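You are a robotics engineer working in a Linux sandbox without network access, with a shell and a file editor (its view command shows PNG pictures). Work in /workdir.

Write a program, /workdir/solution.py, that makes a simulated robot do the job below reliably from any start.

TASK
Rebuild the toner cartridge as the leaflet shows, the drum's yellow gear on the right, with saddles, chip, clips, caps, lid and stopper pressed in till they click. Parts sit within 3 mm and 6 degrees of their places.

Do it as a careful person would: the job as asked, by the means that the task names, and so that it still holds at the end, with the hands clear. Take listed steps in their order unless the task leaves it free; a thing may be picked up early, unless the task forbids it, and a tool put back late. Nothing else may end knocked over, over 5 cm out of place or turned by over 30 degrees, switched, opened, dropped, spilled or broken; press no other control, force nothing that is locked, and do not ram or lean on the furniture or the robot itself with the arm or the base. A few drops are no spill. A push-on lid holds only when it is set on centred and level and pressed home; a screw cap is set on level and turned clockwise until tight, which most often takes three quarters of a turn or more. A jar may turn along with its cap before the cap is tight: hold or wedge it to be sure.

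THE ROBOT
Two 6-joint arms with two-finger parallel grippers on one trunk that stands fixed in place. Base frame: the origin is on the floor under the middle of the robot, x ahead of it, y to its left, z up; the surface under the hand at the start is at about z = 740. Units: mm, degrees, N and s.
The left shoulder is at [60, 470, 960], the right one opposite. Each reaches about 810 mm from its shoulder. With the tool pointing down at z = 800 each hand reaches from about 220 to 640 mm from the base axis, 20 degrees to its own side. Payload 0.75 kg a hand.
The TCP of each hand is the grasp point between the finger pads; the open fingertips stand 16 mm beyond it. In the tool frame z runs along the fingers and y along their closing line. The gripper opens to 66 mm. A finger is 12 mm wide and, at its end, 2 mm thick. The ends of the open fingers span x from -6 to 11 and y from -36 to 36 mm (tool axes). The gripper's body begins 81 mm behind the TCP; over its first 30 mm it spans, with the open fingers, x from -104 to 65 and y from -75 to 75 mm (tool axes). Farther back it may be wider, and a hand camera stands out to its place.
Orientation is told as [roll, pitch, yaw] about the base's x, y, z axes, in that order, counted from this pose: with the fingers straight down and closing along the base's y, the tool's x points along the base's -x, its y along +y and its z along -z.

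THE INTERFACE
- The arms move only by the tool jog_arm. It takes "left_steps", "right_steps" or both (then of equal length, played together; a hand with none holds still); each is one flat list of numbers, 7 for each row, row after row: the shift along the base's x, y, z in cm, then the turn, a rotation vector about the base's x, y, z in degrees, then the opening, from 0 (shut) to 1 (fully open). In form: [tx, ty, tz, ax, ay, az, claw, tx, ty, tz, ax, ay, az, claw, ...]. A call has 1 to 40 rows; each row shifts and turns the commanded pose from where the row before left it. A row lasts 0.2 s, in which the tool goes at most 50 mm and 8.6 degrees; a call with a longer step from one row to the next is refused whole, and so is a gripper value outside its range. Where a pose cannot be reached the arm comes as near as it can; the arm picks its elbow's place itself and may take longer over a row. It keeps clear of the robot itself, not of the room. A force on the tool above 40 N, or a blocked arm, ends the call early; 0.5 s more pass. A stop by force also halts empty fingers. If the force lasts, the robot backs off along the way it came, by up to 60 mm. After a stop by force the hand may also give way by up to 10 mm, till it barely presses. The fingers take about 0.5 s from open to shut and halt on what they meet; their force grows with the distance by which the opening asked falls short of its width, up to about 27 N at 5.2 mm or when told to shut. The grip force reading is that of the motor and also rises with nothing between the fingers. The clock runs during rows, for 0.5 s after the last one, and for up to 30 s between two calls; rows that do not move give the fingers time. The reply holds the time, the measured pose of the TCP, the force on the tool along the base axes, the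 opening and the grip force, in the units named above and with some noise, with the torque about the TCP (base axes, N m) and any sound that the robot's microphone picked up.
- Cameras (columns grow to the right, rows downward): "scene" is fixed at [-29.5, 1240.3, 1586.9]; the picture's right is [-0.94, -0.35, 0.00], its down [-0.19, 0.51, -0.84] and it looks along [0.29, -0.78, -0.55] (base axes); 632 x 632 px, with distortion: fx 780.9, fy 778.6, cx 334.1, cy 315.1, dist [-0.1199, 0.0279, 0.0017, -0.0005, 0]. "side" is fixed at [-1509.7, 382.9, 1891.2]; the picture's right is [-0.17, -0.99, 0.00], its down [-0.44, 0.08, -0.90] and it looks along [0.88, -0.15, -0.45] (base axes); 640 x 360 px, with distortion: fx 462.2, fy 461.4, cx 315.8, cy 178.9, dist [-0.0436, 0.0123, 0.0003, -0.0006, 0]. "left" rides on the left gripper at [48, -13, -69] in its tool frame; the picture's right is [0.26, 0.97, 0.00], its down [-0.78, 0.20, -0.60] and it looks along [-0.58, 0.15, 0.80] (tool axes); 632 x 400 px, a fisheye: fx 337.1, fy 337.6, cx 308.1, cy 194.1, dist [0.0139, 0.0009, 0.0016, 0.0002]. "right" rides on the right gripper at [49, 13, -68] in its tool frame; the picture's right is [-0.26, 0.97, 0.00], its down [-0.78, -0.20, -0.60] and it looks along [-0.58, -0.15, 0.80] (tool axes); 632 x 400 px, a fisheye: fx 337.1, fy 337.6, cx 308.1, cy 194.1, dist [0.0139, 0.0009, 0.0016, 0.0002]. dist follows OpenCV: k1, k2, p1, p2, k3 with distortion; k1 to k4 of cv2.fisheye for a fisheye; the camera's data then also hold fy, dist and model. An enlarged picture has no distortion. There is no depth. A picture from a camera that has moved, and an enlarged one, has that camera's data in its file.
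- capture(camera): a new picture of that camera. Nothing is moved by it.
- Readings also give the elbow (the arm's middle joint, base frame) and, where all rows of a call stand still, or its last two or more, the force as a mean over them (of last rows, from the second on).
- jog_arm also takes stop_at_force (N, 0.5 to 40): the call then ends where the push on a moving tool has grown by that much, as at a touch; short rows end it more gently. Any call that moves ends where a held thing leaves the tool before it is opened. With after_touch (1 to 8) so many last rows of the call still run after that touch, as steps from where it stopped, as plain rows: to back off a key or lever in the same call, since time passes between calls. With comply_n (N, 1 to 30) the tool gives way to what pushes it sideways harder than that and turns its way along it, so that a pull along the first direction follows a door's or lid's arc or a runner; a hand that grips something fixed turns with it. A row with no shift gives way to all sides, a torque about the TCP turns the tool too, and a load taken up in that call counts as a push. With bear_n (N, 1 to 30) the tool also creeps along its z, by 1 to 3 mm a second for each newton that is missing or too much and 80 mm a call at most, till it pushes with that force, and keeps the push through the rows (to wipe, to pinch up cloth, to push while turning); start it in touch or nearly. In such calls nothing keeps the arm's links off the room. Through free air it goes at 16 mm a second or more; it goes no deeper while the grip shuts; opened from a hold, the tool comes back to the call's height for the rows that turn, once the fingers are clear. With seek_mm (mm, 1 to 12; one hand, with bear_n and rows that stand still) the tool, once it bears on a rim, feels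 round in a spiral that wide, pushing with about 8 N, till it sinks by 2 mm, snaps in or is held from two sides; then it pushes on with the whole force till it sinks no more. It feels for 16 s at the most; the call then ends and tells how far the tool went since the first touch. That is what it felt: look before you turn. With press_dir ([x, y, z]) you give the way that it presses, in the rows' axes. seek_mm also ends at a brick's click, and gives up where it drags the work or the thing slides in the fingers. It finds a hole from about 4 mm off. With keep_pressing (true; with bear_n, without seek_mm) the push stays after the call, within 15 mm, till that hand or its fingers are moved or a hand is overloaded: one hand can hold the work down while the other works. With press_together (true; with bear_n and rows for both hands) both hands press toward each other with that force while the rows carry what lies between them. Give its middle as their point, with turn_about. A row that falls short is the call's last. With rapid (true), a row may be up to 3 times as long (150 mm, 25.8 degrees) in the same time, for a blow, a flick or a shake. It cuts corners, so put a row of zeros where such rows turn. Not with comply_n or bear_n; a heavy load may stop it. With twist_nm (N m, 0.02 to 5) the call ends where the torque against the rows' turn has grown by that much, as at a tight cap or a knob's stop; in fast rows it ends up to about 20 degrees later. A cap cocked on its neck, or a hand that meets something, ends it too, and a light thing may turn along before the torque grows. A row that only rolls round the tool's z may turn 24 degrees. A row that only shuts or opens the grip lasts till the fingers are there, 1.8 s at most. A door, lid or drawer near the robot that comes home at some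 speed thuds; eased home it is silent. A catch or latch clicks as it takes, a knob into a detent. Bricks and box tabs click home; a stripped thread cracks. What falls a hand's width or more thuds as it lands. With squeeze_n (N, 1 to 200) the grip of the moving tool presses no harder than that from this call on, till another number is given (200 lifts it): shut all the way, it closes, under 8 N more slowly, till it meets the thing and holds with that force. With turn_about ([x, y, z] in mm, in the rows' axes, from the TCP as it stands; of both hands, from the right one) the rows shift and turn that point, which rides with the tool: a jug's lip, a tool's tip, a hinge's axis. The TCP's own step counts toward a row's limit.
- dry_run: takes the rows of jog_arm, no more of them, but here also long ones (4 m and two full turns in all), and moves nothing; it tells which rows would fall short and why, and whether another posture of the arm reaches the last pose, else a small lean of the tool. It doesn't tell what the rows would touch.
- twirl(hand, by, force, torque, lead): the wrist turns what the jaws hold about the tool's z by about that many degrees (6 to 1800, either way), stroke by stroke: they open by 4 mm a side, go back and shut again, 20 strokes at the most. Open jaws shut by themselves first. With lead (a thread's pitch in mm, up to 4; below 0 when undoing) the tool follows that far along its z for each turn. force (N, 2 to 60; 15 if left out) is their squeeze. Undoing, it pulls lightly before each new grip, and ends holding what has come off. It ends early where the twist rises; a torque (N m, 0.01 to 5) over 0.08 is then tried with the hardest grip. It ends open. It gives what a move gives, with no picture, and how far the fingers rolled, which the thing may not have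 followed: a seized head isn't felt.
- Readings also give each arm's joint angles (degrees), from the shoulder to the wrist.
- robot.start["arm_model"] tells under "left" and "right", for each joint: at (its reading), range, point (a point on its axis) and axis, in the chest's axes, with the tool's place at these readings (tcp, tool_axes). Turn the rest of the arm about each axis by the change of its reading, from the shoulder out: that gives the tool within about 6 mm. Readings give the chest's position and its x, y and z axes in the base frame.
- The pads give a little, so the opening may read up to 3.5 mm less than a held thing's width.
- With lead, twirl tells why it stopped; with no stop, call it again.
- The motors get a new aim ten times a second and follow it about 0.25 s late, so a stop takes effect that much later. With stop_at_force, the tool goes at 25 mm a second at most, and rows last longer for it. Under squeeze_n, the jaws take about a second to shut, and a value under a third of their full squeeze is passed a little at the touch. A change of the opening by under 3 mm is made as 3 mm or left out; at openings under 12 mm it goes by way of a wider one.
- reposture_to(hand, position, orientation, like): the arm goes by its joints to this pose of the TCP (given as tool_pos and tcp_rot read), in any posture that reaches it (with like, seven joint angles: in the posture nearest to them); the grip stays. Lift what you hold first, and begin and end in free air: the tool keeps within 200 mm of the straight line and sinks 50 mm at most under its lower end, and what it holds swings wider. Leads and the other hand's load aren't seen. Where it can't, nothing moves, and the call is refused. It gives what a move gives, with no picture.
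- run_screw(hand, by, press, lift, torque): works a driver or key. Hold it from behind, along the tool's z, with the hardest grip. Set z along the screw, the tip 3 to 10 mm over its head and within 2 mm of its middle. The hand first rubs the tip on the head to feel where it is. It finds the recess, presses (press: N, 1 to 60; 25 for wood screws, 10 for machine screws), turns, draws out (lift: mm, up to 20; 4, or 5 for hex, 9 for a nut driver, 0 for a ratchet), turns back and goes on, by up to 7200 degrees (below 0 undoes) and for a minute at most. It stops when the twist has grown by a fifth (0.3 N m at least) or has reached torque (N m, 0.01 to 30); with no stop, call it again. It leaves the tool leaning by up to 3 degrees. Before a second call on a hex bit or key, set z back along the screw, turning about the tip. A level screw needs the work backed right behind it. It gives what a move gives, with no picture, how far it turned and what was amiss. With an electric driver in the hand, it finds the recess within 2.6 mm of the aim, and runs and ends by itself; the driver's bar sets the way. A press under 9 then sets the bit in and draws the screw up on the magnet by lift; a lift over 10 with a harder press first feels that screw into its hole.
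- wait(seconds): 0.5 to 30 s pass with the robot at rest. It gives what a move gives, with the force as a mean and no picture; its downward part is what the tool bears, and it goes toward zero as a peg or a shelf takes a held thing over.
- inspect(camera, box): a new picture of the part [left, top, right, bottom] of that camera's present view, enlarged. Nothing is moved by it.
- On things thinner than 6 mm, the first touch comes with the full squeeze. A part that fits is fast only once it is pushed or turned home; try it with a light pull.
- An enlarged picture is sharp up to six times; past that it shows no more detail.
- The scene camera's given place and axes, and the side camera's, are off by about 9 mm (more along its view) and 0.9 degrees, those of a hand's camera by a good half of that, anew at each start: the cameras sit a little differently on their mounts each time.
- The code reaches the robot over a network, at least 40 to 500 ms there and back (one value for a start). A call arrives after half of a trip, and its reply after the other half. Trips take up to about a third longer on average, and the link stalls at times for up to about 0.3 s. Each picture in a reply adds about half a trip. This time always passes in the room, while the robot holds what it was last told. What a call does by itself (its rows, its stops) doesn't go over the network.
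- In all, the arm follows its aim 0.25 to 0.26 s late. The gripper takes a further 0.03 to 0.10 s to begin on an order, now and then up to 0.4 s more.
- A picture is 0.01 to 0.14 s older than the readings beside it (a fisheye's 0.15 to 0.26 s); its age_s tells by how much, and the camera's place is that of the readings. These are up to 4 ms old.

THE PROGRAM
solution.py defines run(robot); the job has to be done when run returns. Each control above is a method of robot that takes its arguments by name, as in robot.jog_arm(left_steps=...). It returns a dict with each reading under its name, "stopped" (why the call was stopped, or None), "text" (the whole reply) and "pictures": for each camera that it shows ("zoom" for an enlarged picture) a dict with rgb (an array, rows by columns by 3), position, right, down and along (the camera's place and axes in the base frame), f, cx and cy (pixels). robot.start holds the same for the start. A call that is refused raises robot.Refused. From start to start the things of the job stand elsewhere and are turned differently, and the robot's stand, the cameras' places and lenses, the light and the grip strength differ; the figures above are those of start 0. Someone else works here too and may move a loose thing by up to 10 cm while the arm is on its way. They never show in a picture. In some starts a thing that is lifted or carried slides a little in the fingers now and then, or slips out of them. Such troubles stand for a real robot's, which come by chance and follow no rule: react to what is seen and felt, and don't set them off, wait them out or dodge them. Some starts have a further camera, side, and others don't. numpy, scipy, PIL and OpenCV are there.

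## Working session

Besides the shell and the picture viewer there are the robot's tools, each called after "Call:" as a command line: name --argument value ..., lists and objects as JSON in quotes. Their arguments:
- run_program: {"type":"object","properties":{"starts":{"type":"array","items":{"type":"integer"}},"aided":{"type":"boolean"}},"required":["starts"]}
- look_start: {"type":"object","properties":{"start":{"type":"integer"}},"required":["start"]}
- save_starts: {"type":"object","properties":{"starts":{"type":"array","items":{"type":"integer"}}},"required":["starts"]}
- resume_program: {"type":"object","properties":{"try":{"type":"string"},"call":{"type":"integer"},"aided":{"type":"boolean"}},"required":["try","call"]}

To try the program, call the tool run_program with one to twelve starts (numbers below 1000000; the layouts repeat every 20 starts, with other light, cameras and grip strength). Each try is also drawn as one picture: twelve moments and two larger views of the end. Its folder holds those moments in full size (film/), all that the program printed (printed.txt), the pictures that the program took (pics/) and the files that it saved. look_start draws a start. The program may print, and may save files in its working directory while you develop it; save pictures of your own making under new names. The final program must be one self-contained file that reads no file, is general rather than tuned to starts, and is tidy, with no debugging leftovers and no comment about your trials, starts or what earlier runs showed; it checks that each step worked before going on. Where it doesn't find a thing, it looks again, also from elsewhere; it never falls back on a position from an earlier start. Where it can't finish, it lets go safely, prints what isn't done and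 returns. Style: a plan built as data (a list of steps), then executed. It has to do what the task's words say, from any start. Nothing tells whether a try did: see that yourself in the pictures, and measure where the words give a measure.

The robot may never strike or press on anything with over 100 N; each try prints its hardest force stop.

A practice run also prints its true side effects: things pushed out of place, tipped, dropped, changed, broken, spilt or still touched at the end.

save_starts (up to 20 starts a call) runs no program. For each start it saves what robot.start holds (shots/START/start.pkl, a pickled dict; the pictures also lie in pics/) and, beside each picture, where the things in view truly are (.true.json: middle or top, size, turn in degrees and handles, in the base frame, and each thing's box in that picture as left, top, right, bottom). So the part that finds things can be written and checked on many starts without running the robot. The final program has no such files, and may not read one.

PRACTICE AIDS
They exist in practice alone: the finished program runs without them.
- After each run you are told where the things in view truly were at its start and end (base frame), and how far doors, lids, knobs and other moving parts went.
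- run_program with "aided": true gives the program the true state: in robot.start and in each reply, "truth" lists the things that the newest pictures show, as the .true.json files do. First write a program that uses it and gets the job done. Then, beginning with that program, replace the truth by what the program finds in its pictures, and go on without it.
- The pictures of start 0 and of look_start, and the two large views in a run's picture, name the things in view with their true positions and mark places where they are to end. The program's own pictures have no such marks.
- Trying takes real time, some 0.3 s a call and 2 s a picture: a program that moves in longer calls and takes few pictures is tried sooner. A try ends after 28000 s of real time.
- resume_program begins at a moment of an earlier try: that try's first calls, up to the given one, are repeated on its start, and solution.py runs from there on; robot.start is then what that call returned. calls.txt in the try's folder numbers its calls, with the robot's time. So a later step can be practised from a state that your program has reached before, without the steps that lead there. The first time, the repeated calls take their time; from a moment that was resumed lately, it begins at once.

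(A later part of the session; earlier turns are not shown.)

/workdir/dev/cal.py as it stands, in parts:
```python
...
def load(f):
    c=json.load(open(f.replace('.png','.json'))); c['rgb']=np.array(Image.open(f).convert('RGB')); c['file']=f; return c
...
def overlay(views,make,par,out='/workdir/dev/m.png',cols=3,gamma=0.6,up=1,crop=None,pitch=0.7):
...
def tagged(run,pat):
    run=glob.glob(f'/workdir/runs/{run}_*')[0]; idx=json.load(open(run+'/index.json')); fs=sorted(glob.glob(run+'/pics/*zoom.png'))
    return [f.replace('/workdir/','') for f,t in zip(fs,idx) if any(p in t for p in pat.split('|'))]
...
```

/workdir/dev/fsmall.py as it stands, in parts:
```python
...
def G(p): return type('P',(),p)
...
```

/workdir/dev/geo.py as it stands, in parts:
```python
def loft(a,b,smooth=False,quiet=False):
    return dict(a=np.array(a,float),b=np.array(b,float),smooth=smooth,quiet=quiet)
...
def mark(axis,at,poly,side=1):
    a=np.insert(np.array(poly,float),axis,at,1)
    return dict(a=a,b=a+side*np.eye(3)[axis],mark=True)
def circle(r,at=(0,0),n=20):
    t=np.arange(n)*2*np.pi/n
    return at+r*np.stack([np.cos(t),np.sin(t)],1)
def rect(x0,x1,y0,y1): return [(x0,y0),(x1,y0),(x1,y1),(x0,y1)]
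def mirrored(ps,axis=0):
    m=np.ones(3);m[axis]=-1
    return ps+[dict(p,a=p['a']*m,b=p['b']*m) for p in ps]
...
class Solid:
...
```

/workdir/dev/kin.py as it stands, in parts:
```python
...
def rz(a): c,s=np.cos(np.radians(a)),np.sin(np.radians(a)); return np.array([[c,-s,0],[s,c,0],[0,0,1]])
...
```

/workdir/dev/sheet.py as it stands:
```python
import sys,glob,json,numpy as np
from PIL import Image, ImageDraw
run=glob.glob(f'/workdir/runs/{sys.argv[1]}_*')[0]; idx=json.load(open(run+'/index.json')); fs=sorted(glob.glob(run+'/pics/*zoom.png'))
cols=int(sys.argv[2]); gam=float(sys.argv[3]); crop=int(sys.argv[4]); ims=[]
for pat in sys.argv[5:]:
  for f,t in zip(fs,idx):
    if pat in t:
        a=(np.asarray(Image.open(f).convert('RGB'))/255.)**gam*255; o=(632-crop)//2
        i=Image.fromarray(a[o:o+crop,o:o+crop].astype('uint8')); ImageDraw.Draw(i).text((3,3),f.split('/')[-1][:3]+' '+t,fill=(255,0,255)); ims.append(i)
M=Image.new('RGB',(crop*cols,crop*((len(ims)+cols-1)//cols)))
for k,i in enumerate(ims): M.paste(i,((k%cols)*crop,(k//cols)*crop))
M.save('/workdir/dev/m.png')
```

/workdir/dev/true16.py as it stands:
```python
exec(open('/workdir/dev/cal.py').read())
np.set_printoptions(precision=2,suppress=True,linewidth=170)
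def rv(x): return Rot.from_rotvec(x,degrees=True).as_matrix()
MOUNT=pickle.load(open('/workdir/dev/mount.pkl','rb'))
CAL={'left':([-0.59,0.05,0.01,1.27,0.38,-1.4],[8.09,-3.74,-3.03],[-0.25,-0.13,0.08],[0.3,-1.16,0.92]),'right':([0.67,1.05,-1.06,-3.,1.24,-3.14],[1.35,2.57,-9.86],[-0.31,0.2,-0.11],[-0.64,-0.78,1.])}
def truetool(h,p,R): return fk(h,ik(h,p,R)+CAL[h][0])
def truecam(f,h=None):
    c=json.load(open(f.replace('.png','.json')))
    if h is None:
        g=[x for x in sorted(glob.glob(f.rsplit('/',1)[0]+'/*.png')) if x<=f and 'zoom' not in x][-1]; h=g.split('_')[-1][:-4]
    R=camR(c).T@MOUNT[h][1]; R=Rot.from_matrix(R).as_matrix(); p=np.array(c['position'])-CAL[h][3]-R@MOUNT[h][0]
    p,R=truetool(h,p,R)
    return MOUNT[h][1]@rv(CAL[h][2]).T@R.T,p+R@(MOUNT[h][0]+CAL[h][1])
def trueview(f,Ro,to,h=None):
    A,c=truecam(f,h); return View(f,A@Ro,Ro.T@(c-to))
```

View /workdir/dev/m.png

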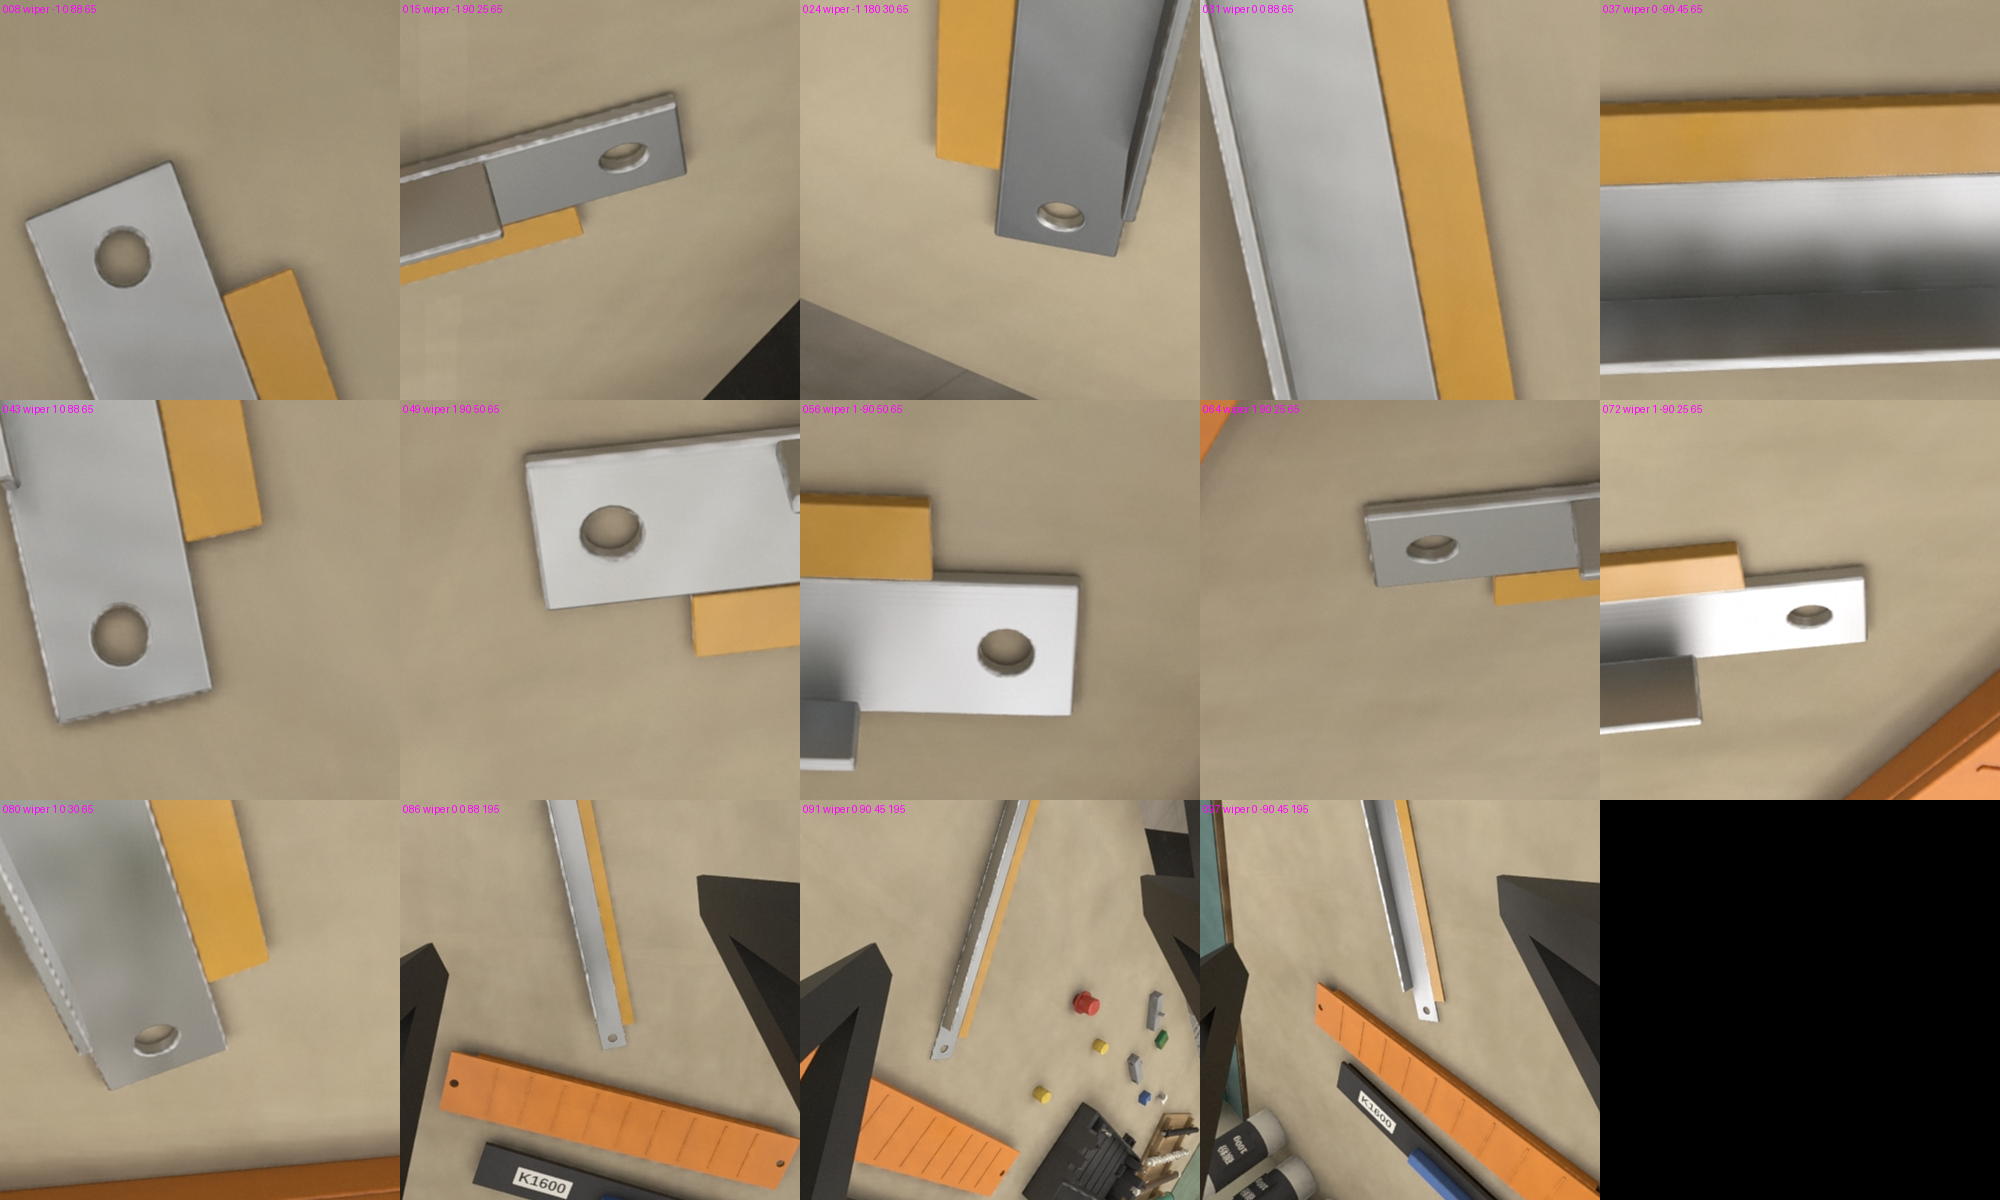

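```bash
cd /workdir; python3 dev/sheet.py 018 5 0.7 400 "cover -1" "cover 1" "cover 0 0 88 65"  "cover 0 90 45 65" "lid -1" "lid 1" "lid 0 0 88 65" "lid 0 -90 45 65" "lid 0 0 88 195"
```

```text
(no output)
```

View /workdir/dev/m.png

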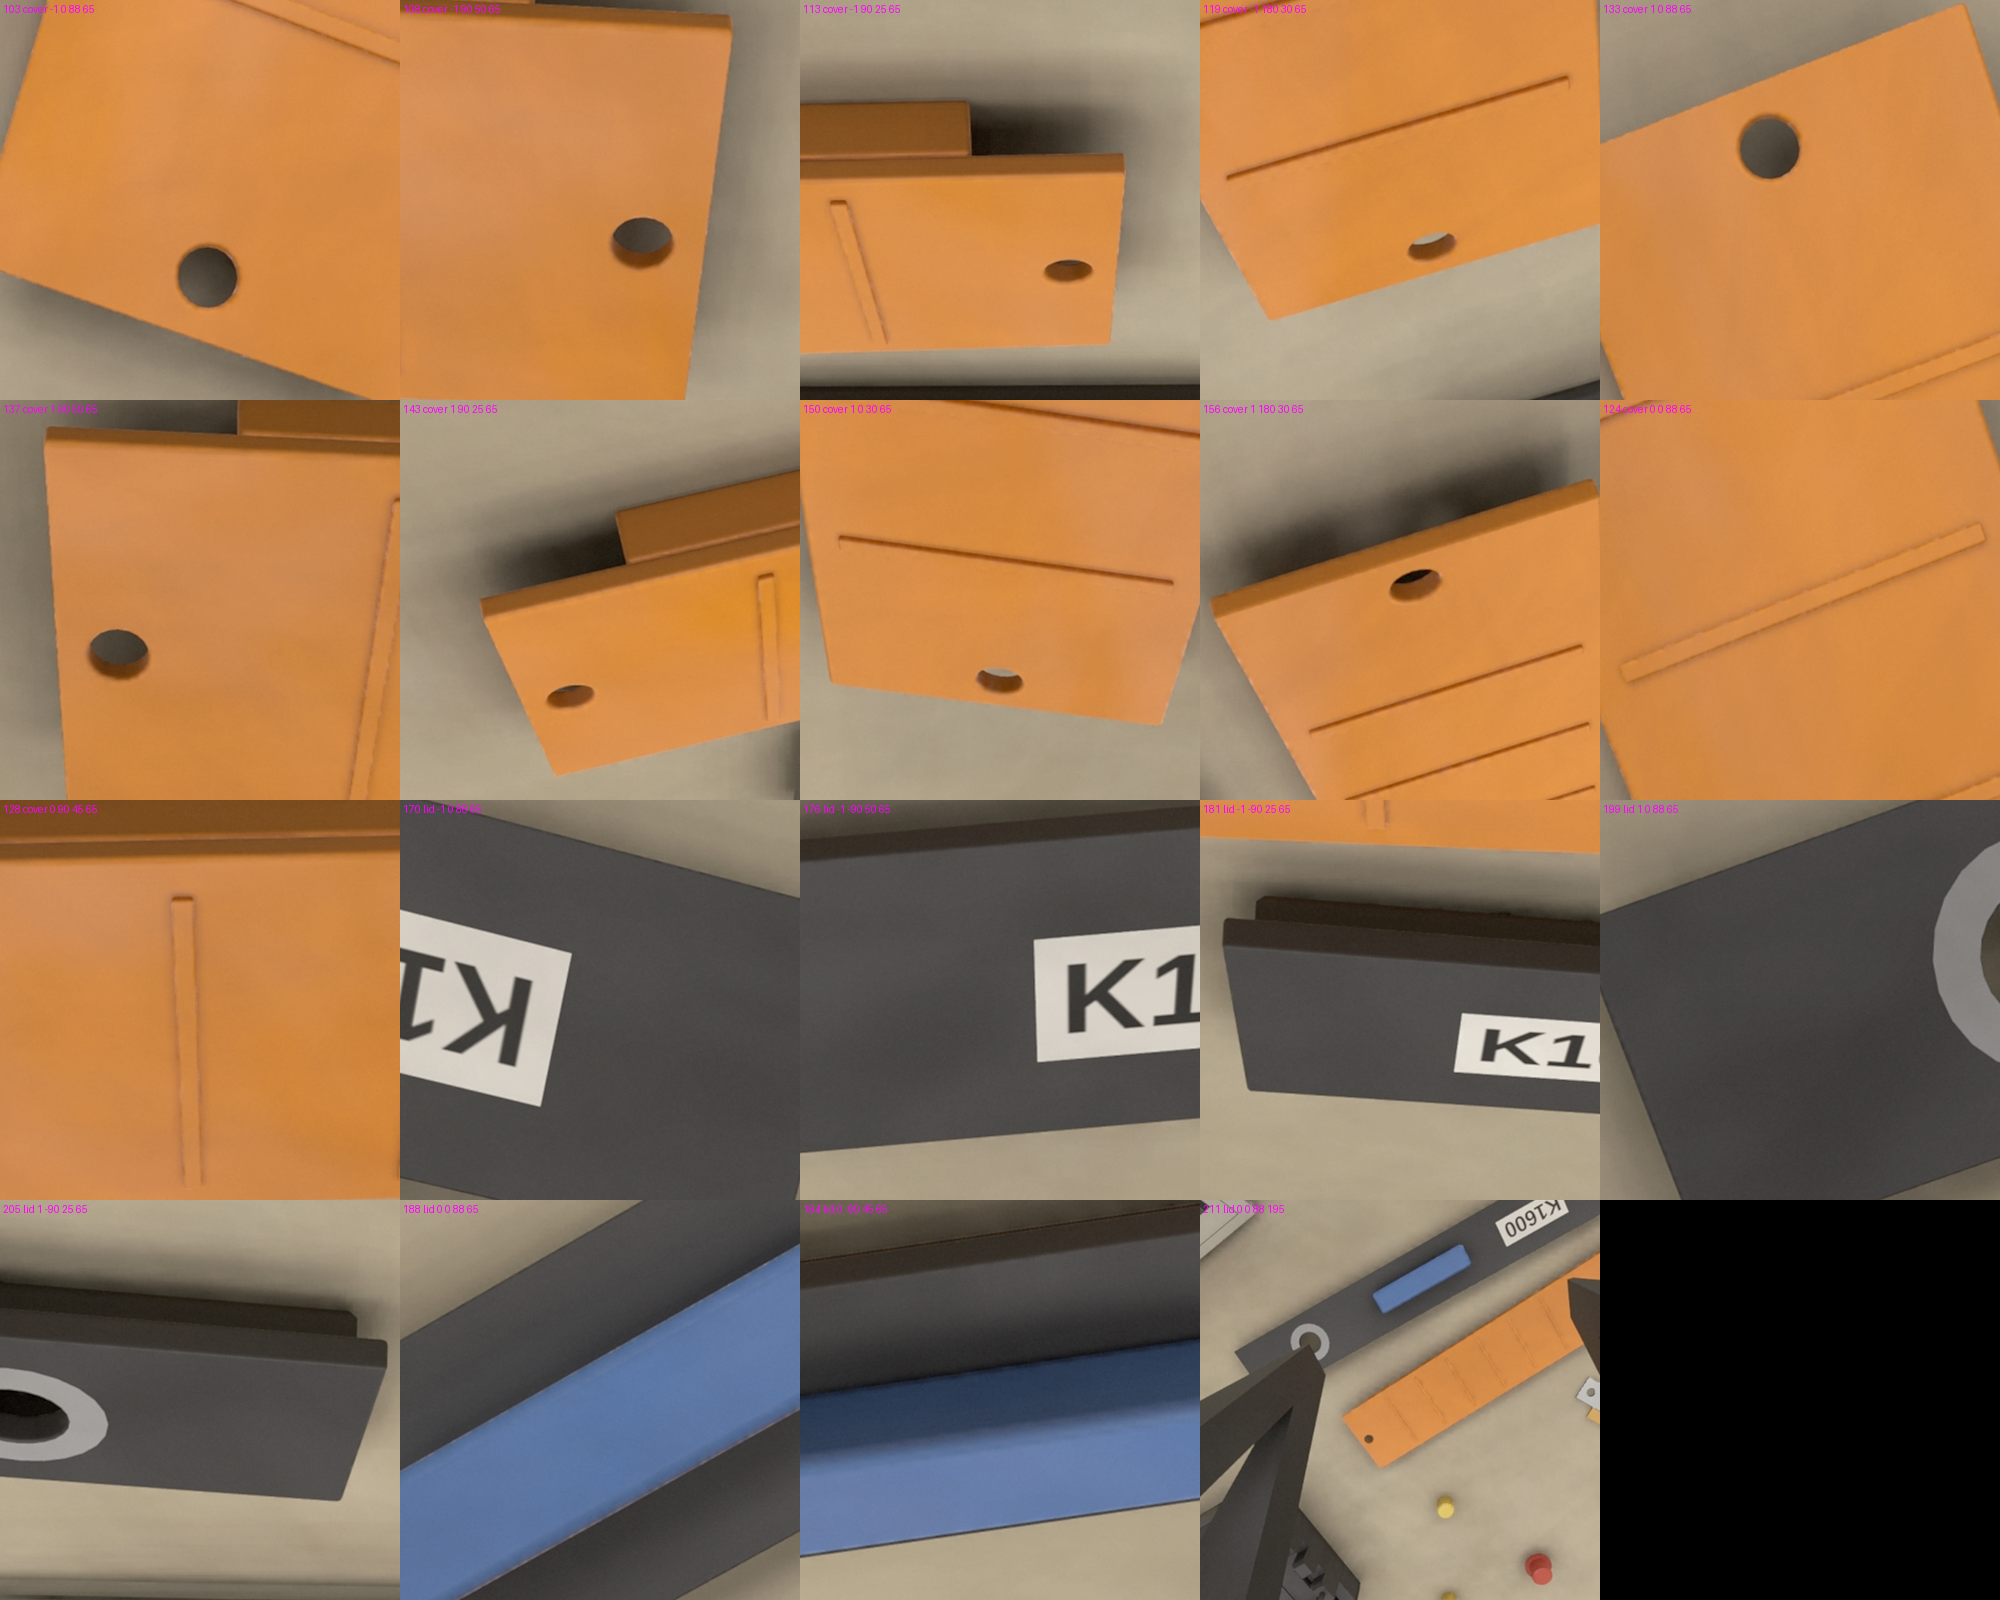

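```bash
cd /workdir; cat > dev/flong.py <<'EOF'
exec(open('/workdir/dev/fsmall.py').read().split("def saddle")[0])
def wiper(p):
    g=G(p); return [box(-g.L,g.L,g.y0,g.y1,0,g.t),box(-g.fL,g.fL,g.y0,g.fy,g.t,g.h),box(-g.bL,g.bL,g.y1,g.by,g.b0,g.b1)]+mirrored([mark(2,g.t+.02,circle(g.hr,(g.hx,g.hy),16))])
def cover(p):
    g=G(p); return [box(-g.L,g.L,-g.w,g.w,g.z0,g.z1)]+mirrored([box(-g.sL,g.sL,g.s0,g.s1,0,g.z0)],1)+mirrored([mark(2,g.z1+.02,circle(g.hr,(g.hx,g.hy),16))])
def lid(p):
    g=G(p); return [box(-g.L,g.L,-g.w,g.w,g.z0,g.z1),box(-g.pL,g.pL,-g.pw,g.pw,g.pc,g.z0),loft(np.c_[rect(-g.pL2,g.pL2,-g.pw2,g.pw2),[0]*4],np.c_[rect(-g.pL,g.pL,-g.pw,g.pw),[g.pc]*4]),box(-g.hL,g.hL,-g.hw,g.hw,g.z1,g.h),
      mark(2,g.z1+.05,circle(g.r0,(g.ox,g.oy))),mark(2,g.z1+.05,circle(g.r1,(g.ox,g.oy))),mark(2,g.z1+.05,rect(g.l0,g.l1,-g.lw,g.lw))]
J={'wiper':(wiper,dict(L=120,y0=-13.5,y1=4.5,t=2,fL=94,fy=-11.5,h=12,bL=102,by=13.5,b0=0,b1=2,hr=3.2,hx=112,hy=-4.5),(341,-397,740),29,['L']),
'cover':(cover,dict(L=134,w=24,z0=7,z1=10,sL=114,s0=22,s1=24,hr=3.2,hx=127.5,hy=0),(503,-320,740),-90,['L','s0']),
'lid':(lid,dict(L=132,w=19,z0=6,z1=10,pL=128.5,pw=16.2,pc=1.5,pL2=127,pw2=15,hL=30,hw=6,h=21,r0=7,r1=12,ox=82,oy=0,l0=-100,l1=-60,lw=8),(574,-284,740),87,['L'])}
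import sys
key=sys.argv[1]; make,par,c,yaw,fixed=J[key]; S=Solid(make(par),1.0); fs=tagged('018',key)
views=[trueview(f,rz(yaw),np.array(c)) for f in fs]
par=fit(views,make,par,[k for k in par if k not in fixed],radii=(30,24,20,16,14,12,10,8,6,5,4,3),pitch=.6,posesig=(.03,.1),sig=3)
overlay([views[int(k)] for k in sys.argv[2:]],make,par,cols=4,up=0.7,gamma=.7,pitch=.6,out=f'dev/m_{key}.png')
EOF
export OMP_NUM_THREADS=1 OPENBLAS_NUM_THREADS=1; python3 dev/flong.py wiper 1 5 7 9;python3 dev/flong.py cover 0 2 8 11;python3 dev/flong.py lid 2 6 7 8; python3 -c "
from PIL import Image; import numpy as np
Image.fromarray(np.concatenate([np.array(Image.open(f'dev/m_{k}.png')) for k in ('wiper','cover','lid')])).save('dev/m.png')"; rm dev/m_*.png
```

```text
median res 0.56 inl 0.68
y0=-13.78, y1=2.86, t=0.11, fL=94.45, fy=-13.77, h=9.83, bL=104.11, by=11.66, b0=0.16, b1=0.15, hr=3.24, hx=112.17, hy=-5.98
median res 0.53 inl 0.65
w=23.86, z0=6.85, z1=9.37, sL=116.05, s1=23.86, hr=3.16, hx=127.51, hy=0.14
median res 0.26 inl 0.82
w=18.87, z0=5.32, z1=9.35, pL=128.80, pw=14.65, pc=-0.57, pL2=126.46(±2.0), pw2=14.76, hL=31.57, hw=6.96, h=19.83, r0=7.34, r1=12.54, ox=85.26, oy=-0.09, l0=-96.97, l1=-57.82(±0.3), lw=8.03
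```

View /workdir/dev/m.png

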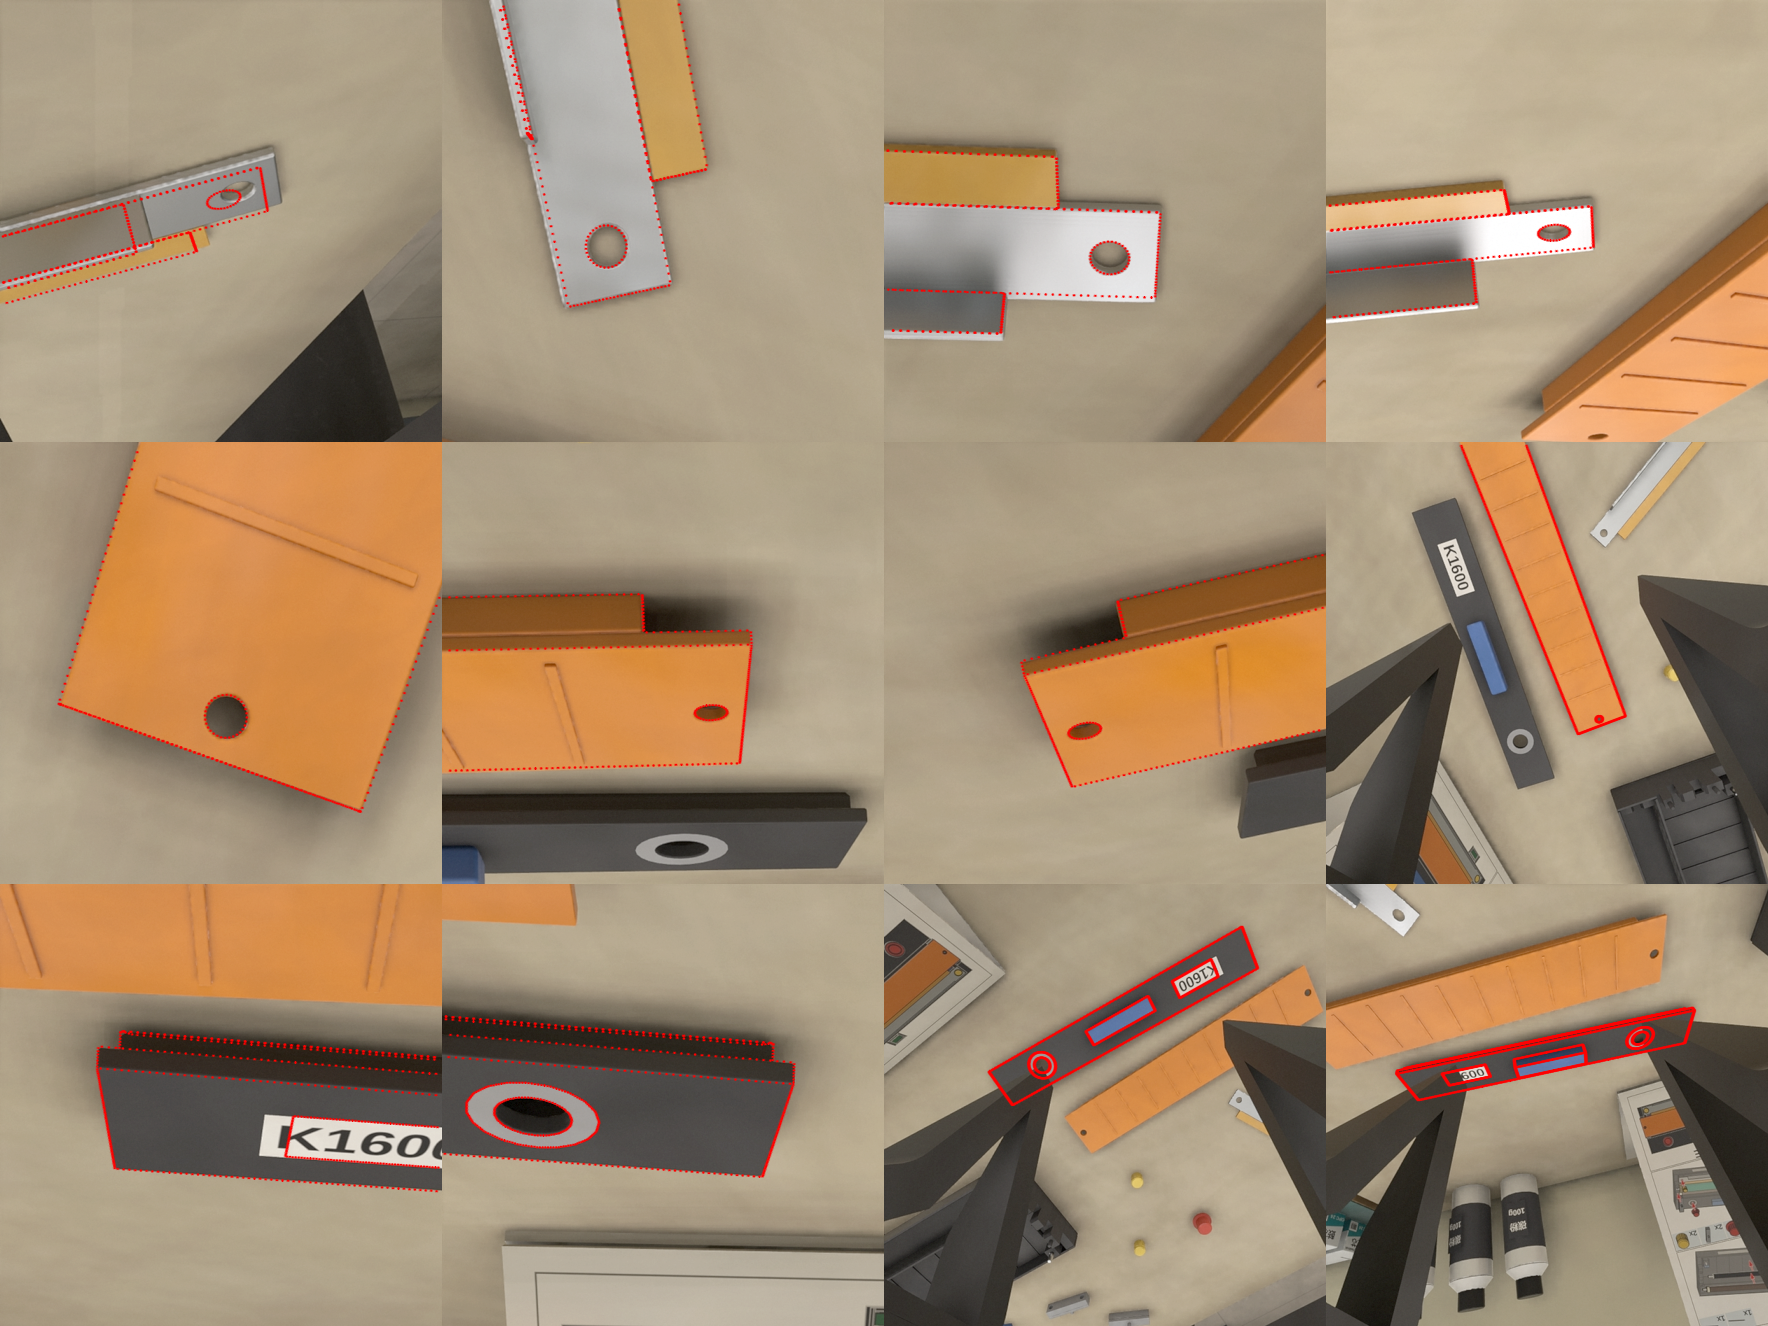

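```bash
cd /workdir; python3 - <<'EOF'
s=open('dev/flong.py').read()
s=s.replace("(341,-397,740),29,['L']","(341,-397,740),29,['L','t','h','b0','y0','by','fy']").replace("l0=-100,l1=-60","l0=-102,l1=-58").replace("hL=30,hw=6,h=21,r0=7,r1=12,ox=82","hL=32,hw=7,h=21,r0=7.3,r1=12.5,ox=85").replace("z0=6,z1=10,pL=128.5","z0=7,z1=11,pL=128.5").replace("87,['L']","87,['L','h']")
s=s.replace("par=fit(views,make,par,[k","fit(views,make,par,[],radii=(30,24,20,16,12,8,6),pitch=.6,posesig=(.03,.2))\npar=fit(views,make,par,[k").replace("radii=(30,24,20,16,14,12,10,8,6,5,4,3),pitch=.6,posesig=(.03,.1)","radii=(10,8,8,6,6,5,4,3),pitch=.6,posesig=(.03,.2)")
s=s.replace("up=0.7,gamma=.7","up=0.75,gamma=.5")
open('dev/flong.py','w').write(s)
EOF
export OMP_NUM_THREADS=1 OPENBLAS_NUM_THREADS=1; python3 dev/flong.py wiper 2 5 7 9;python3 dev/flong.py lid 1 2 6 4; python3 -c "
from PIL import Image; import numpy as np
Image.fromarray(np.concatenate([np.array(Image.open(f'dev/m_{k}.png')) for k in ('wiper','lid')])).save('dev/m.png')"; rm dev/m_*.png
```

```text
median res 1.07 inl 0.41
median res 0.45 inl 0.67
y1=4.65, fL=94.67, bL=104.04, b1=2.02, hr=3.24, hx=112.17, hy=-4.16
median res 0.71 inl 0.66
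median res 0.21 inl 0.82
w=19.08, z0=6.04, z1=10.18, pL=128.85, pw=14.18, pc=-0.24, pL2=126.98(±2.8), pw2=14.44, hL=31.94, hw=7.05, r0=7.41, r1=12.65, ox=84.87, oy=-0.08, l0=-102.07, l1=-58.02(±0.3), lw=8.11
```

View /workdir/dev/m.png

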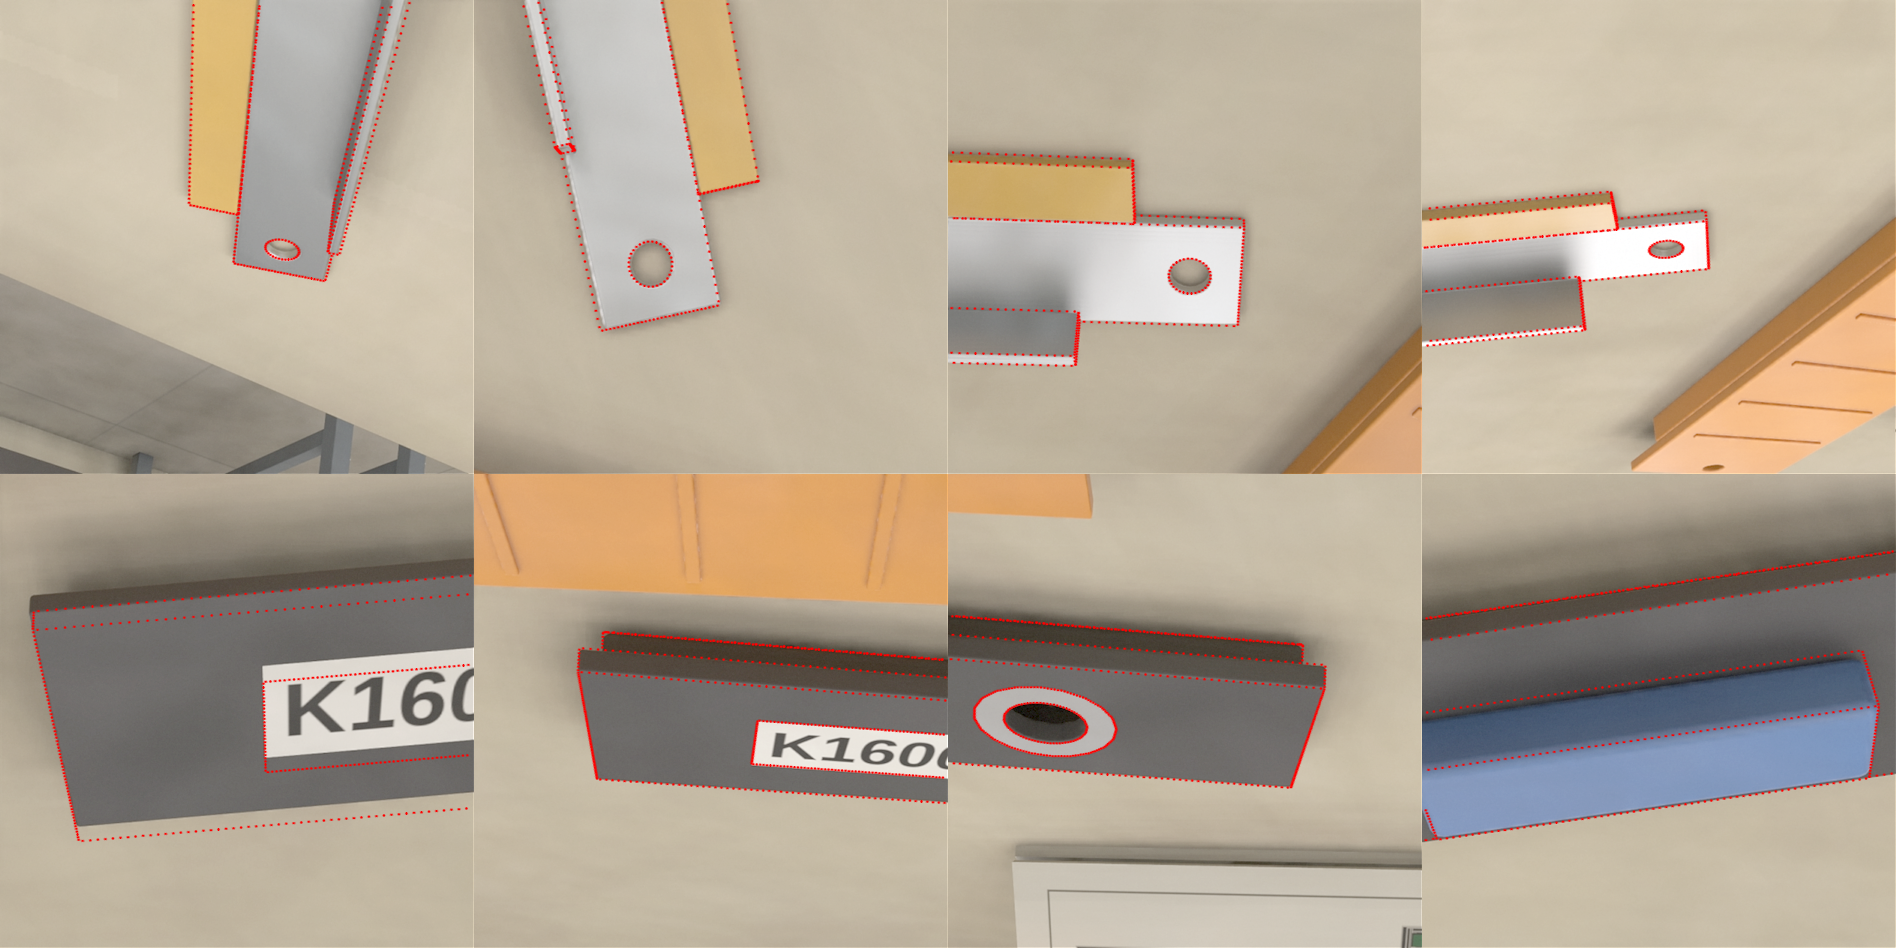

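```bash
cd /workdir
python3 - <<'EOF'
import pickle,json,glob,numpy as np
for s in range(20):
    d=pickle.load(open(f'shots/{s}/start.pkl','rb')); T=json.load(open(f'shots/{s}/pics/000_scene.true.json'))['things']
    g=lambda n:[(int(t['centre'][0]),int(t['centre'][1]),int(t['yaw'])) for t in T if t['name']==n]
    print(s,d['chest position'],len(T),min(t['foot_top_z'][0] for t in T),'sh',g('cartridge shell'),'dr',g('imaging drum'),[t['centre'][2] for t in T if t['name']=='imaging drum'],'cov',g('drum cover'),'lid',g('hopper lid'),'wip',g('drum wiper'))
print({k:v for k,v in d['pictures']['left'].items() if k!='rgb'})
EOF
```

```text
0 [-0.1, -0.1, 960.0] 16 740.0 sh [(531, 76, -92)] dr [(577, 350, 63)] [752.0] cov [(602, -261, 91)] lid [(494, -241, -86)] wip [(333, -227, 117)]
1 [-0.0, -0.2, 960.0] 16 740.0 sh [(498, -10, -89)] dr [(541, 313, -82)] [768.0] cov [(593, -388, -127)] lid [(410, -310, -90)] wip [(330, -389, -79)]
2 [-0.0, 0.1, 960.1] 16 740.0 sh [(539, -137, -107)] dr [(635, 256, -58)] [752.0] cov [(659, -421, 28)] lid [(446, -470, -83)] wip [(327, -387, 87)]
3 [-0.1, 0.1, 960.0] 16 740.0 sh [(531, 5, -87)] dr [(608, 344, -70)] [768.0] cov [(693, -427, 119)] lid [(510, -310, -90)] wip [(404, -422, 106)]
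4 [-0.2, -0.1, 960.0] 16 740.0 sh [(548, -11, -90)] dr [(591, 311, -69)] [768.0] cov [(704, -394, -138)] lid [(497, -297, 84)] wip [(421, -317, -96)]
5 [0.0, 0.1, 960.0] 16 740.0 sh [(464, -24, -84)] dr [(527, 267, -86)] [768.0] cov [(542, -319, -111)] lid [(390, -378, -93)] wip [(334, -360, -90)]
6 [-0.0, 0.2, 960.0] 16 740.0 sh [(520, -105, -86)] dr [(494, 189, -119)] [768.0] cov [(589, -422, 85)] lid [(487, -394, -89)] wip [(340, -514, -58)]
7 [0.1, -0.1, 960.1] 16 735.0 sh [(494, 40, -90)] dr [(646, 413, -76)] [752.0] cov [(513, -287, -95)] lid [(417, -246, 83)] wip [(629, -275, -101)]
8 [0.2, 0.1, 960.0] 16 740.0 sh [(553, -36, -101)] dr [(595, 281, -76)] [768.0] cov [(650, -392, -32)] lid [(460, -360, -90)] wip [(357, -391, -116)]
9 [-0.1, 0.2, 960.0] 16 740.0 sh [(554, -23, -85)] dr [(577, 281, -80)] [768.0] cov [(563, -356, -74)] lid [(450, -309, -90)] wip [(363, -390, 101)]
10 [0.0, -0.1, 959.9] 16 740.0 sh [(511, 46, 73)] dr [(589, 359, -109)] [768.0] cov [(663, -308, 167)] lid [(465, -265, -91)] wip [(272, 136, -88)]
11 [0.1, 0.0, 960.0] 16 736.0 sh [(543, 38, -91)] dr [(608, 417, -71)] [752.0] cov [(612, -276, -70)] lid [(486, -262, -88)] wip [(310, -354, 84)]
12 [0.0, -0.1, 960.2] 16 740.0 sh [(520, -69, -80)] dr [(547, 282, -99)] [752.0] cov [(581, -451, -116)] lid [(458, -372, -90)] wip [(380, -413, -79)]
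13 [0.0, 0.1, 960.1] 16 740.0 sh [(501, -24, -91)] dr [(609, 290, -85)] [768.0] cov [(618, -240, -88)] lid [(463, -343, -90)] wip [(380, -372, 78)]
14 [-0.2, 0.1, 960.0] 16 740.0 sh [(559, 19, -70)] dr [(643, 353, -74)] [768.0] cov [(629, -349, -97)] lid [(508, -358, 76)] wip [(425, -326, -88)]
15 [-0.0, -0.0, 960.2] 16 740.0 sh [(532, 32, -78)] dr [(554, 351, -88)] [768.0] cov [(614, -369, 91)] lid [(460, -260, -90)] wip [(401, -197, 88)]
16 [0.0, -0.0, 960.0] 16 740.0 sh [(452, 20, -91)] dr [(459, 326, -71)] [768.0] cov [(503, -320, -90)] lid [(574, -284, 87)] wip [(341, -397, 29)]
17 [0.0, -0.1, 960.0] 16 740.0 sh [(498, 72, -90)] dr [(581, 382, -97)] [768.0] cov [(636, -259, -98)] lid [(454, -240, 79)] wip [(371, -252, -91)]
18 [0.1, 0.1, 960.1] 16 738.0 sh [(578, -10, 97)] dr [(585, 409, 92)] [756.0] cov [(626, -325, -97)] lid [(505, -317, -89)] wip [(421, -351, -106)]
19 [-0.0, -0.0, 960.1] 16 740.0 sh [(530, 81, -89)] dr [(521, 386, -111)] [768.0] cov [(601, -204, -96)] lid [(477, -247, 84)] wip [(362, -248, -66)]
{'position': array([ 409.5,  347.2, 1045. ]), 'right': array([-0.255 ,  0.9668,  0.0091]), 'down': array([0.7869, 0.2021, 0.583 ]), 'along': array([ 0.5619,  0.1558, -0.8124]), 'f': 337.1, 'cx': 308.1, 'cy': 194.1, 'fy': 337.6, 'dist': array([0.0139, 0.0009, 0.0016, 0.0002]), 'model': 'fisheye', 'age_s': 0.175}
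```

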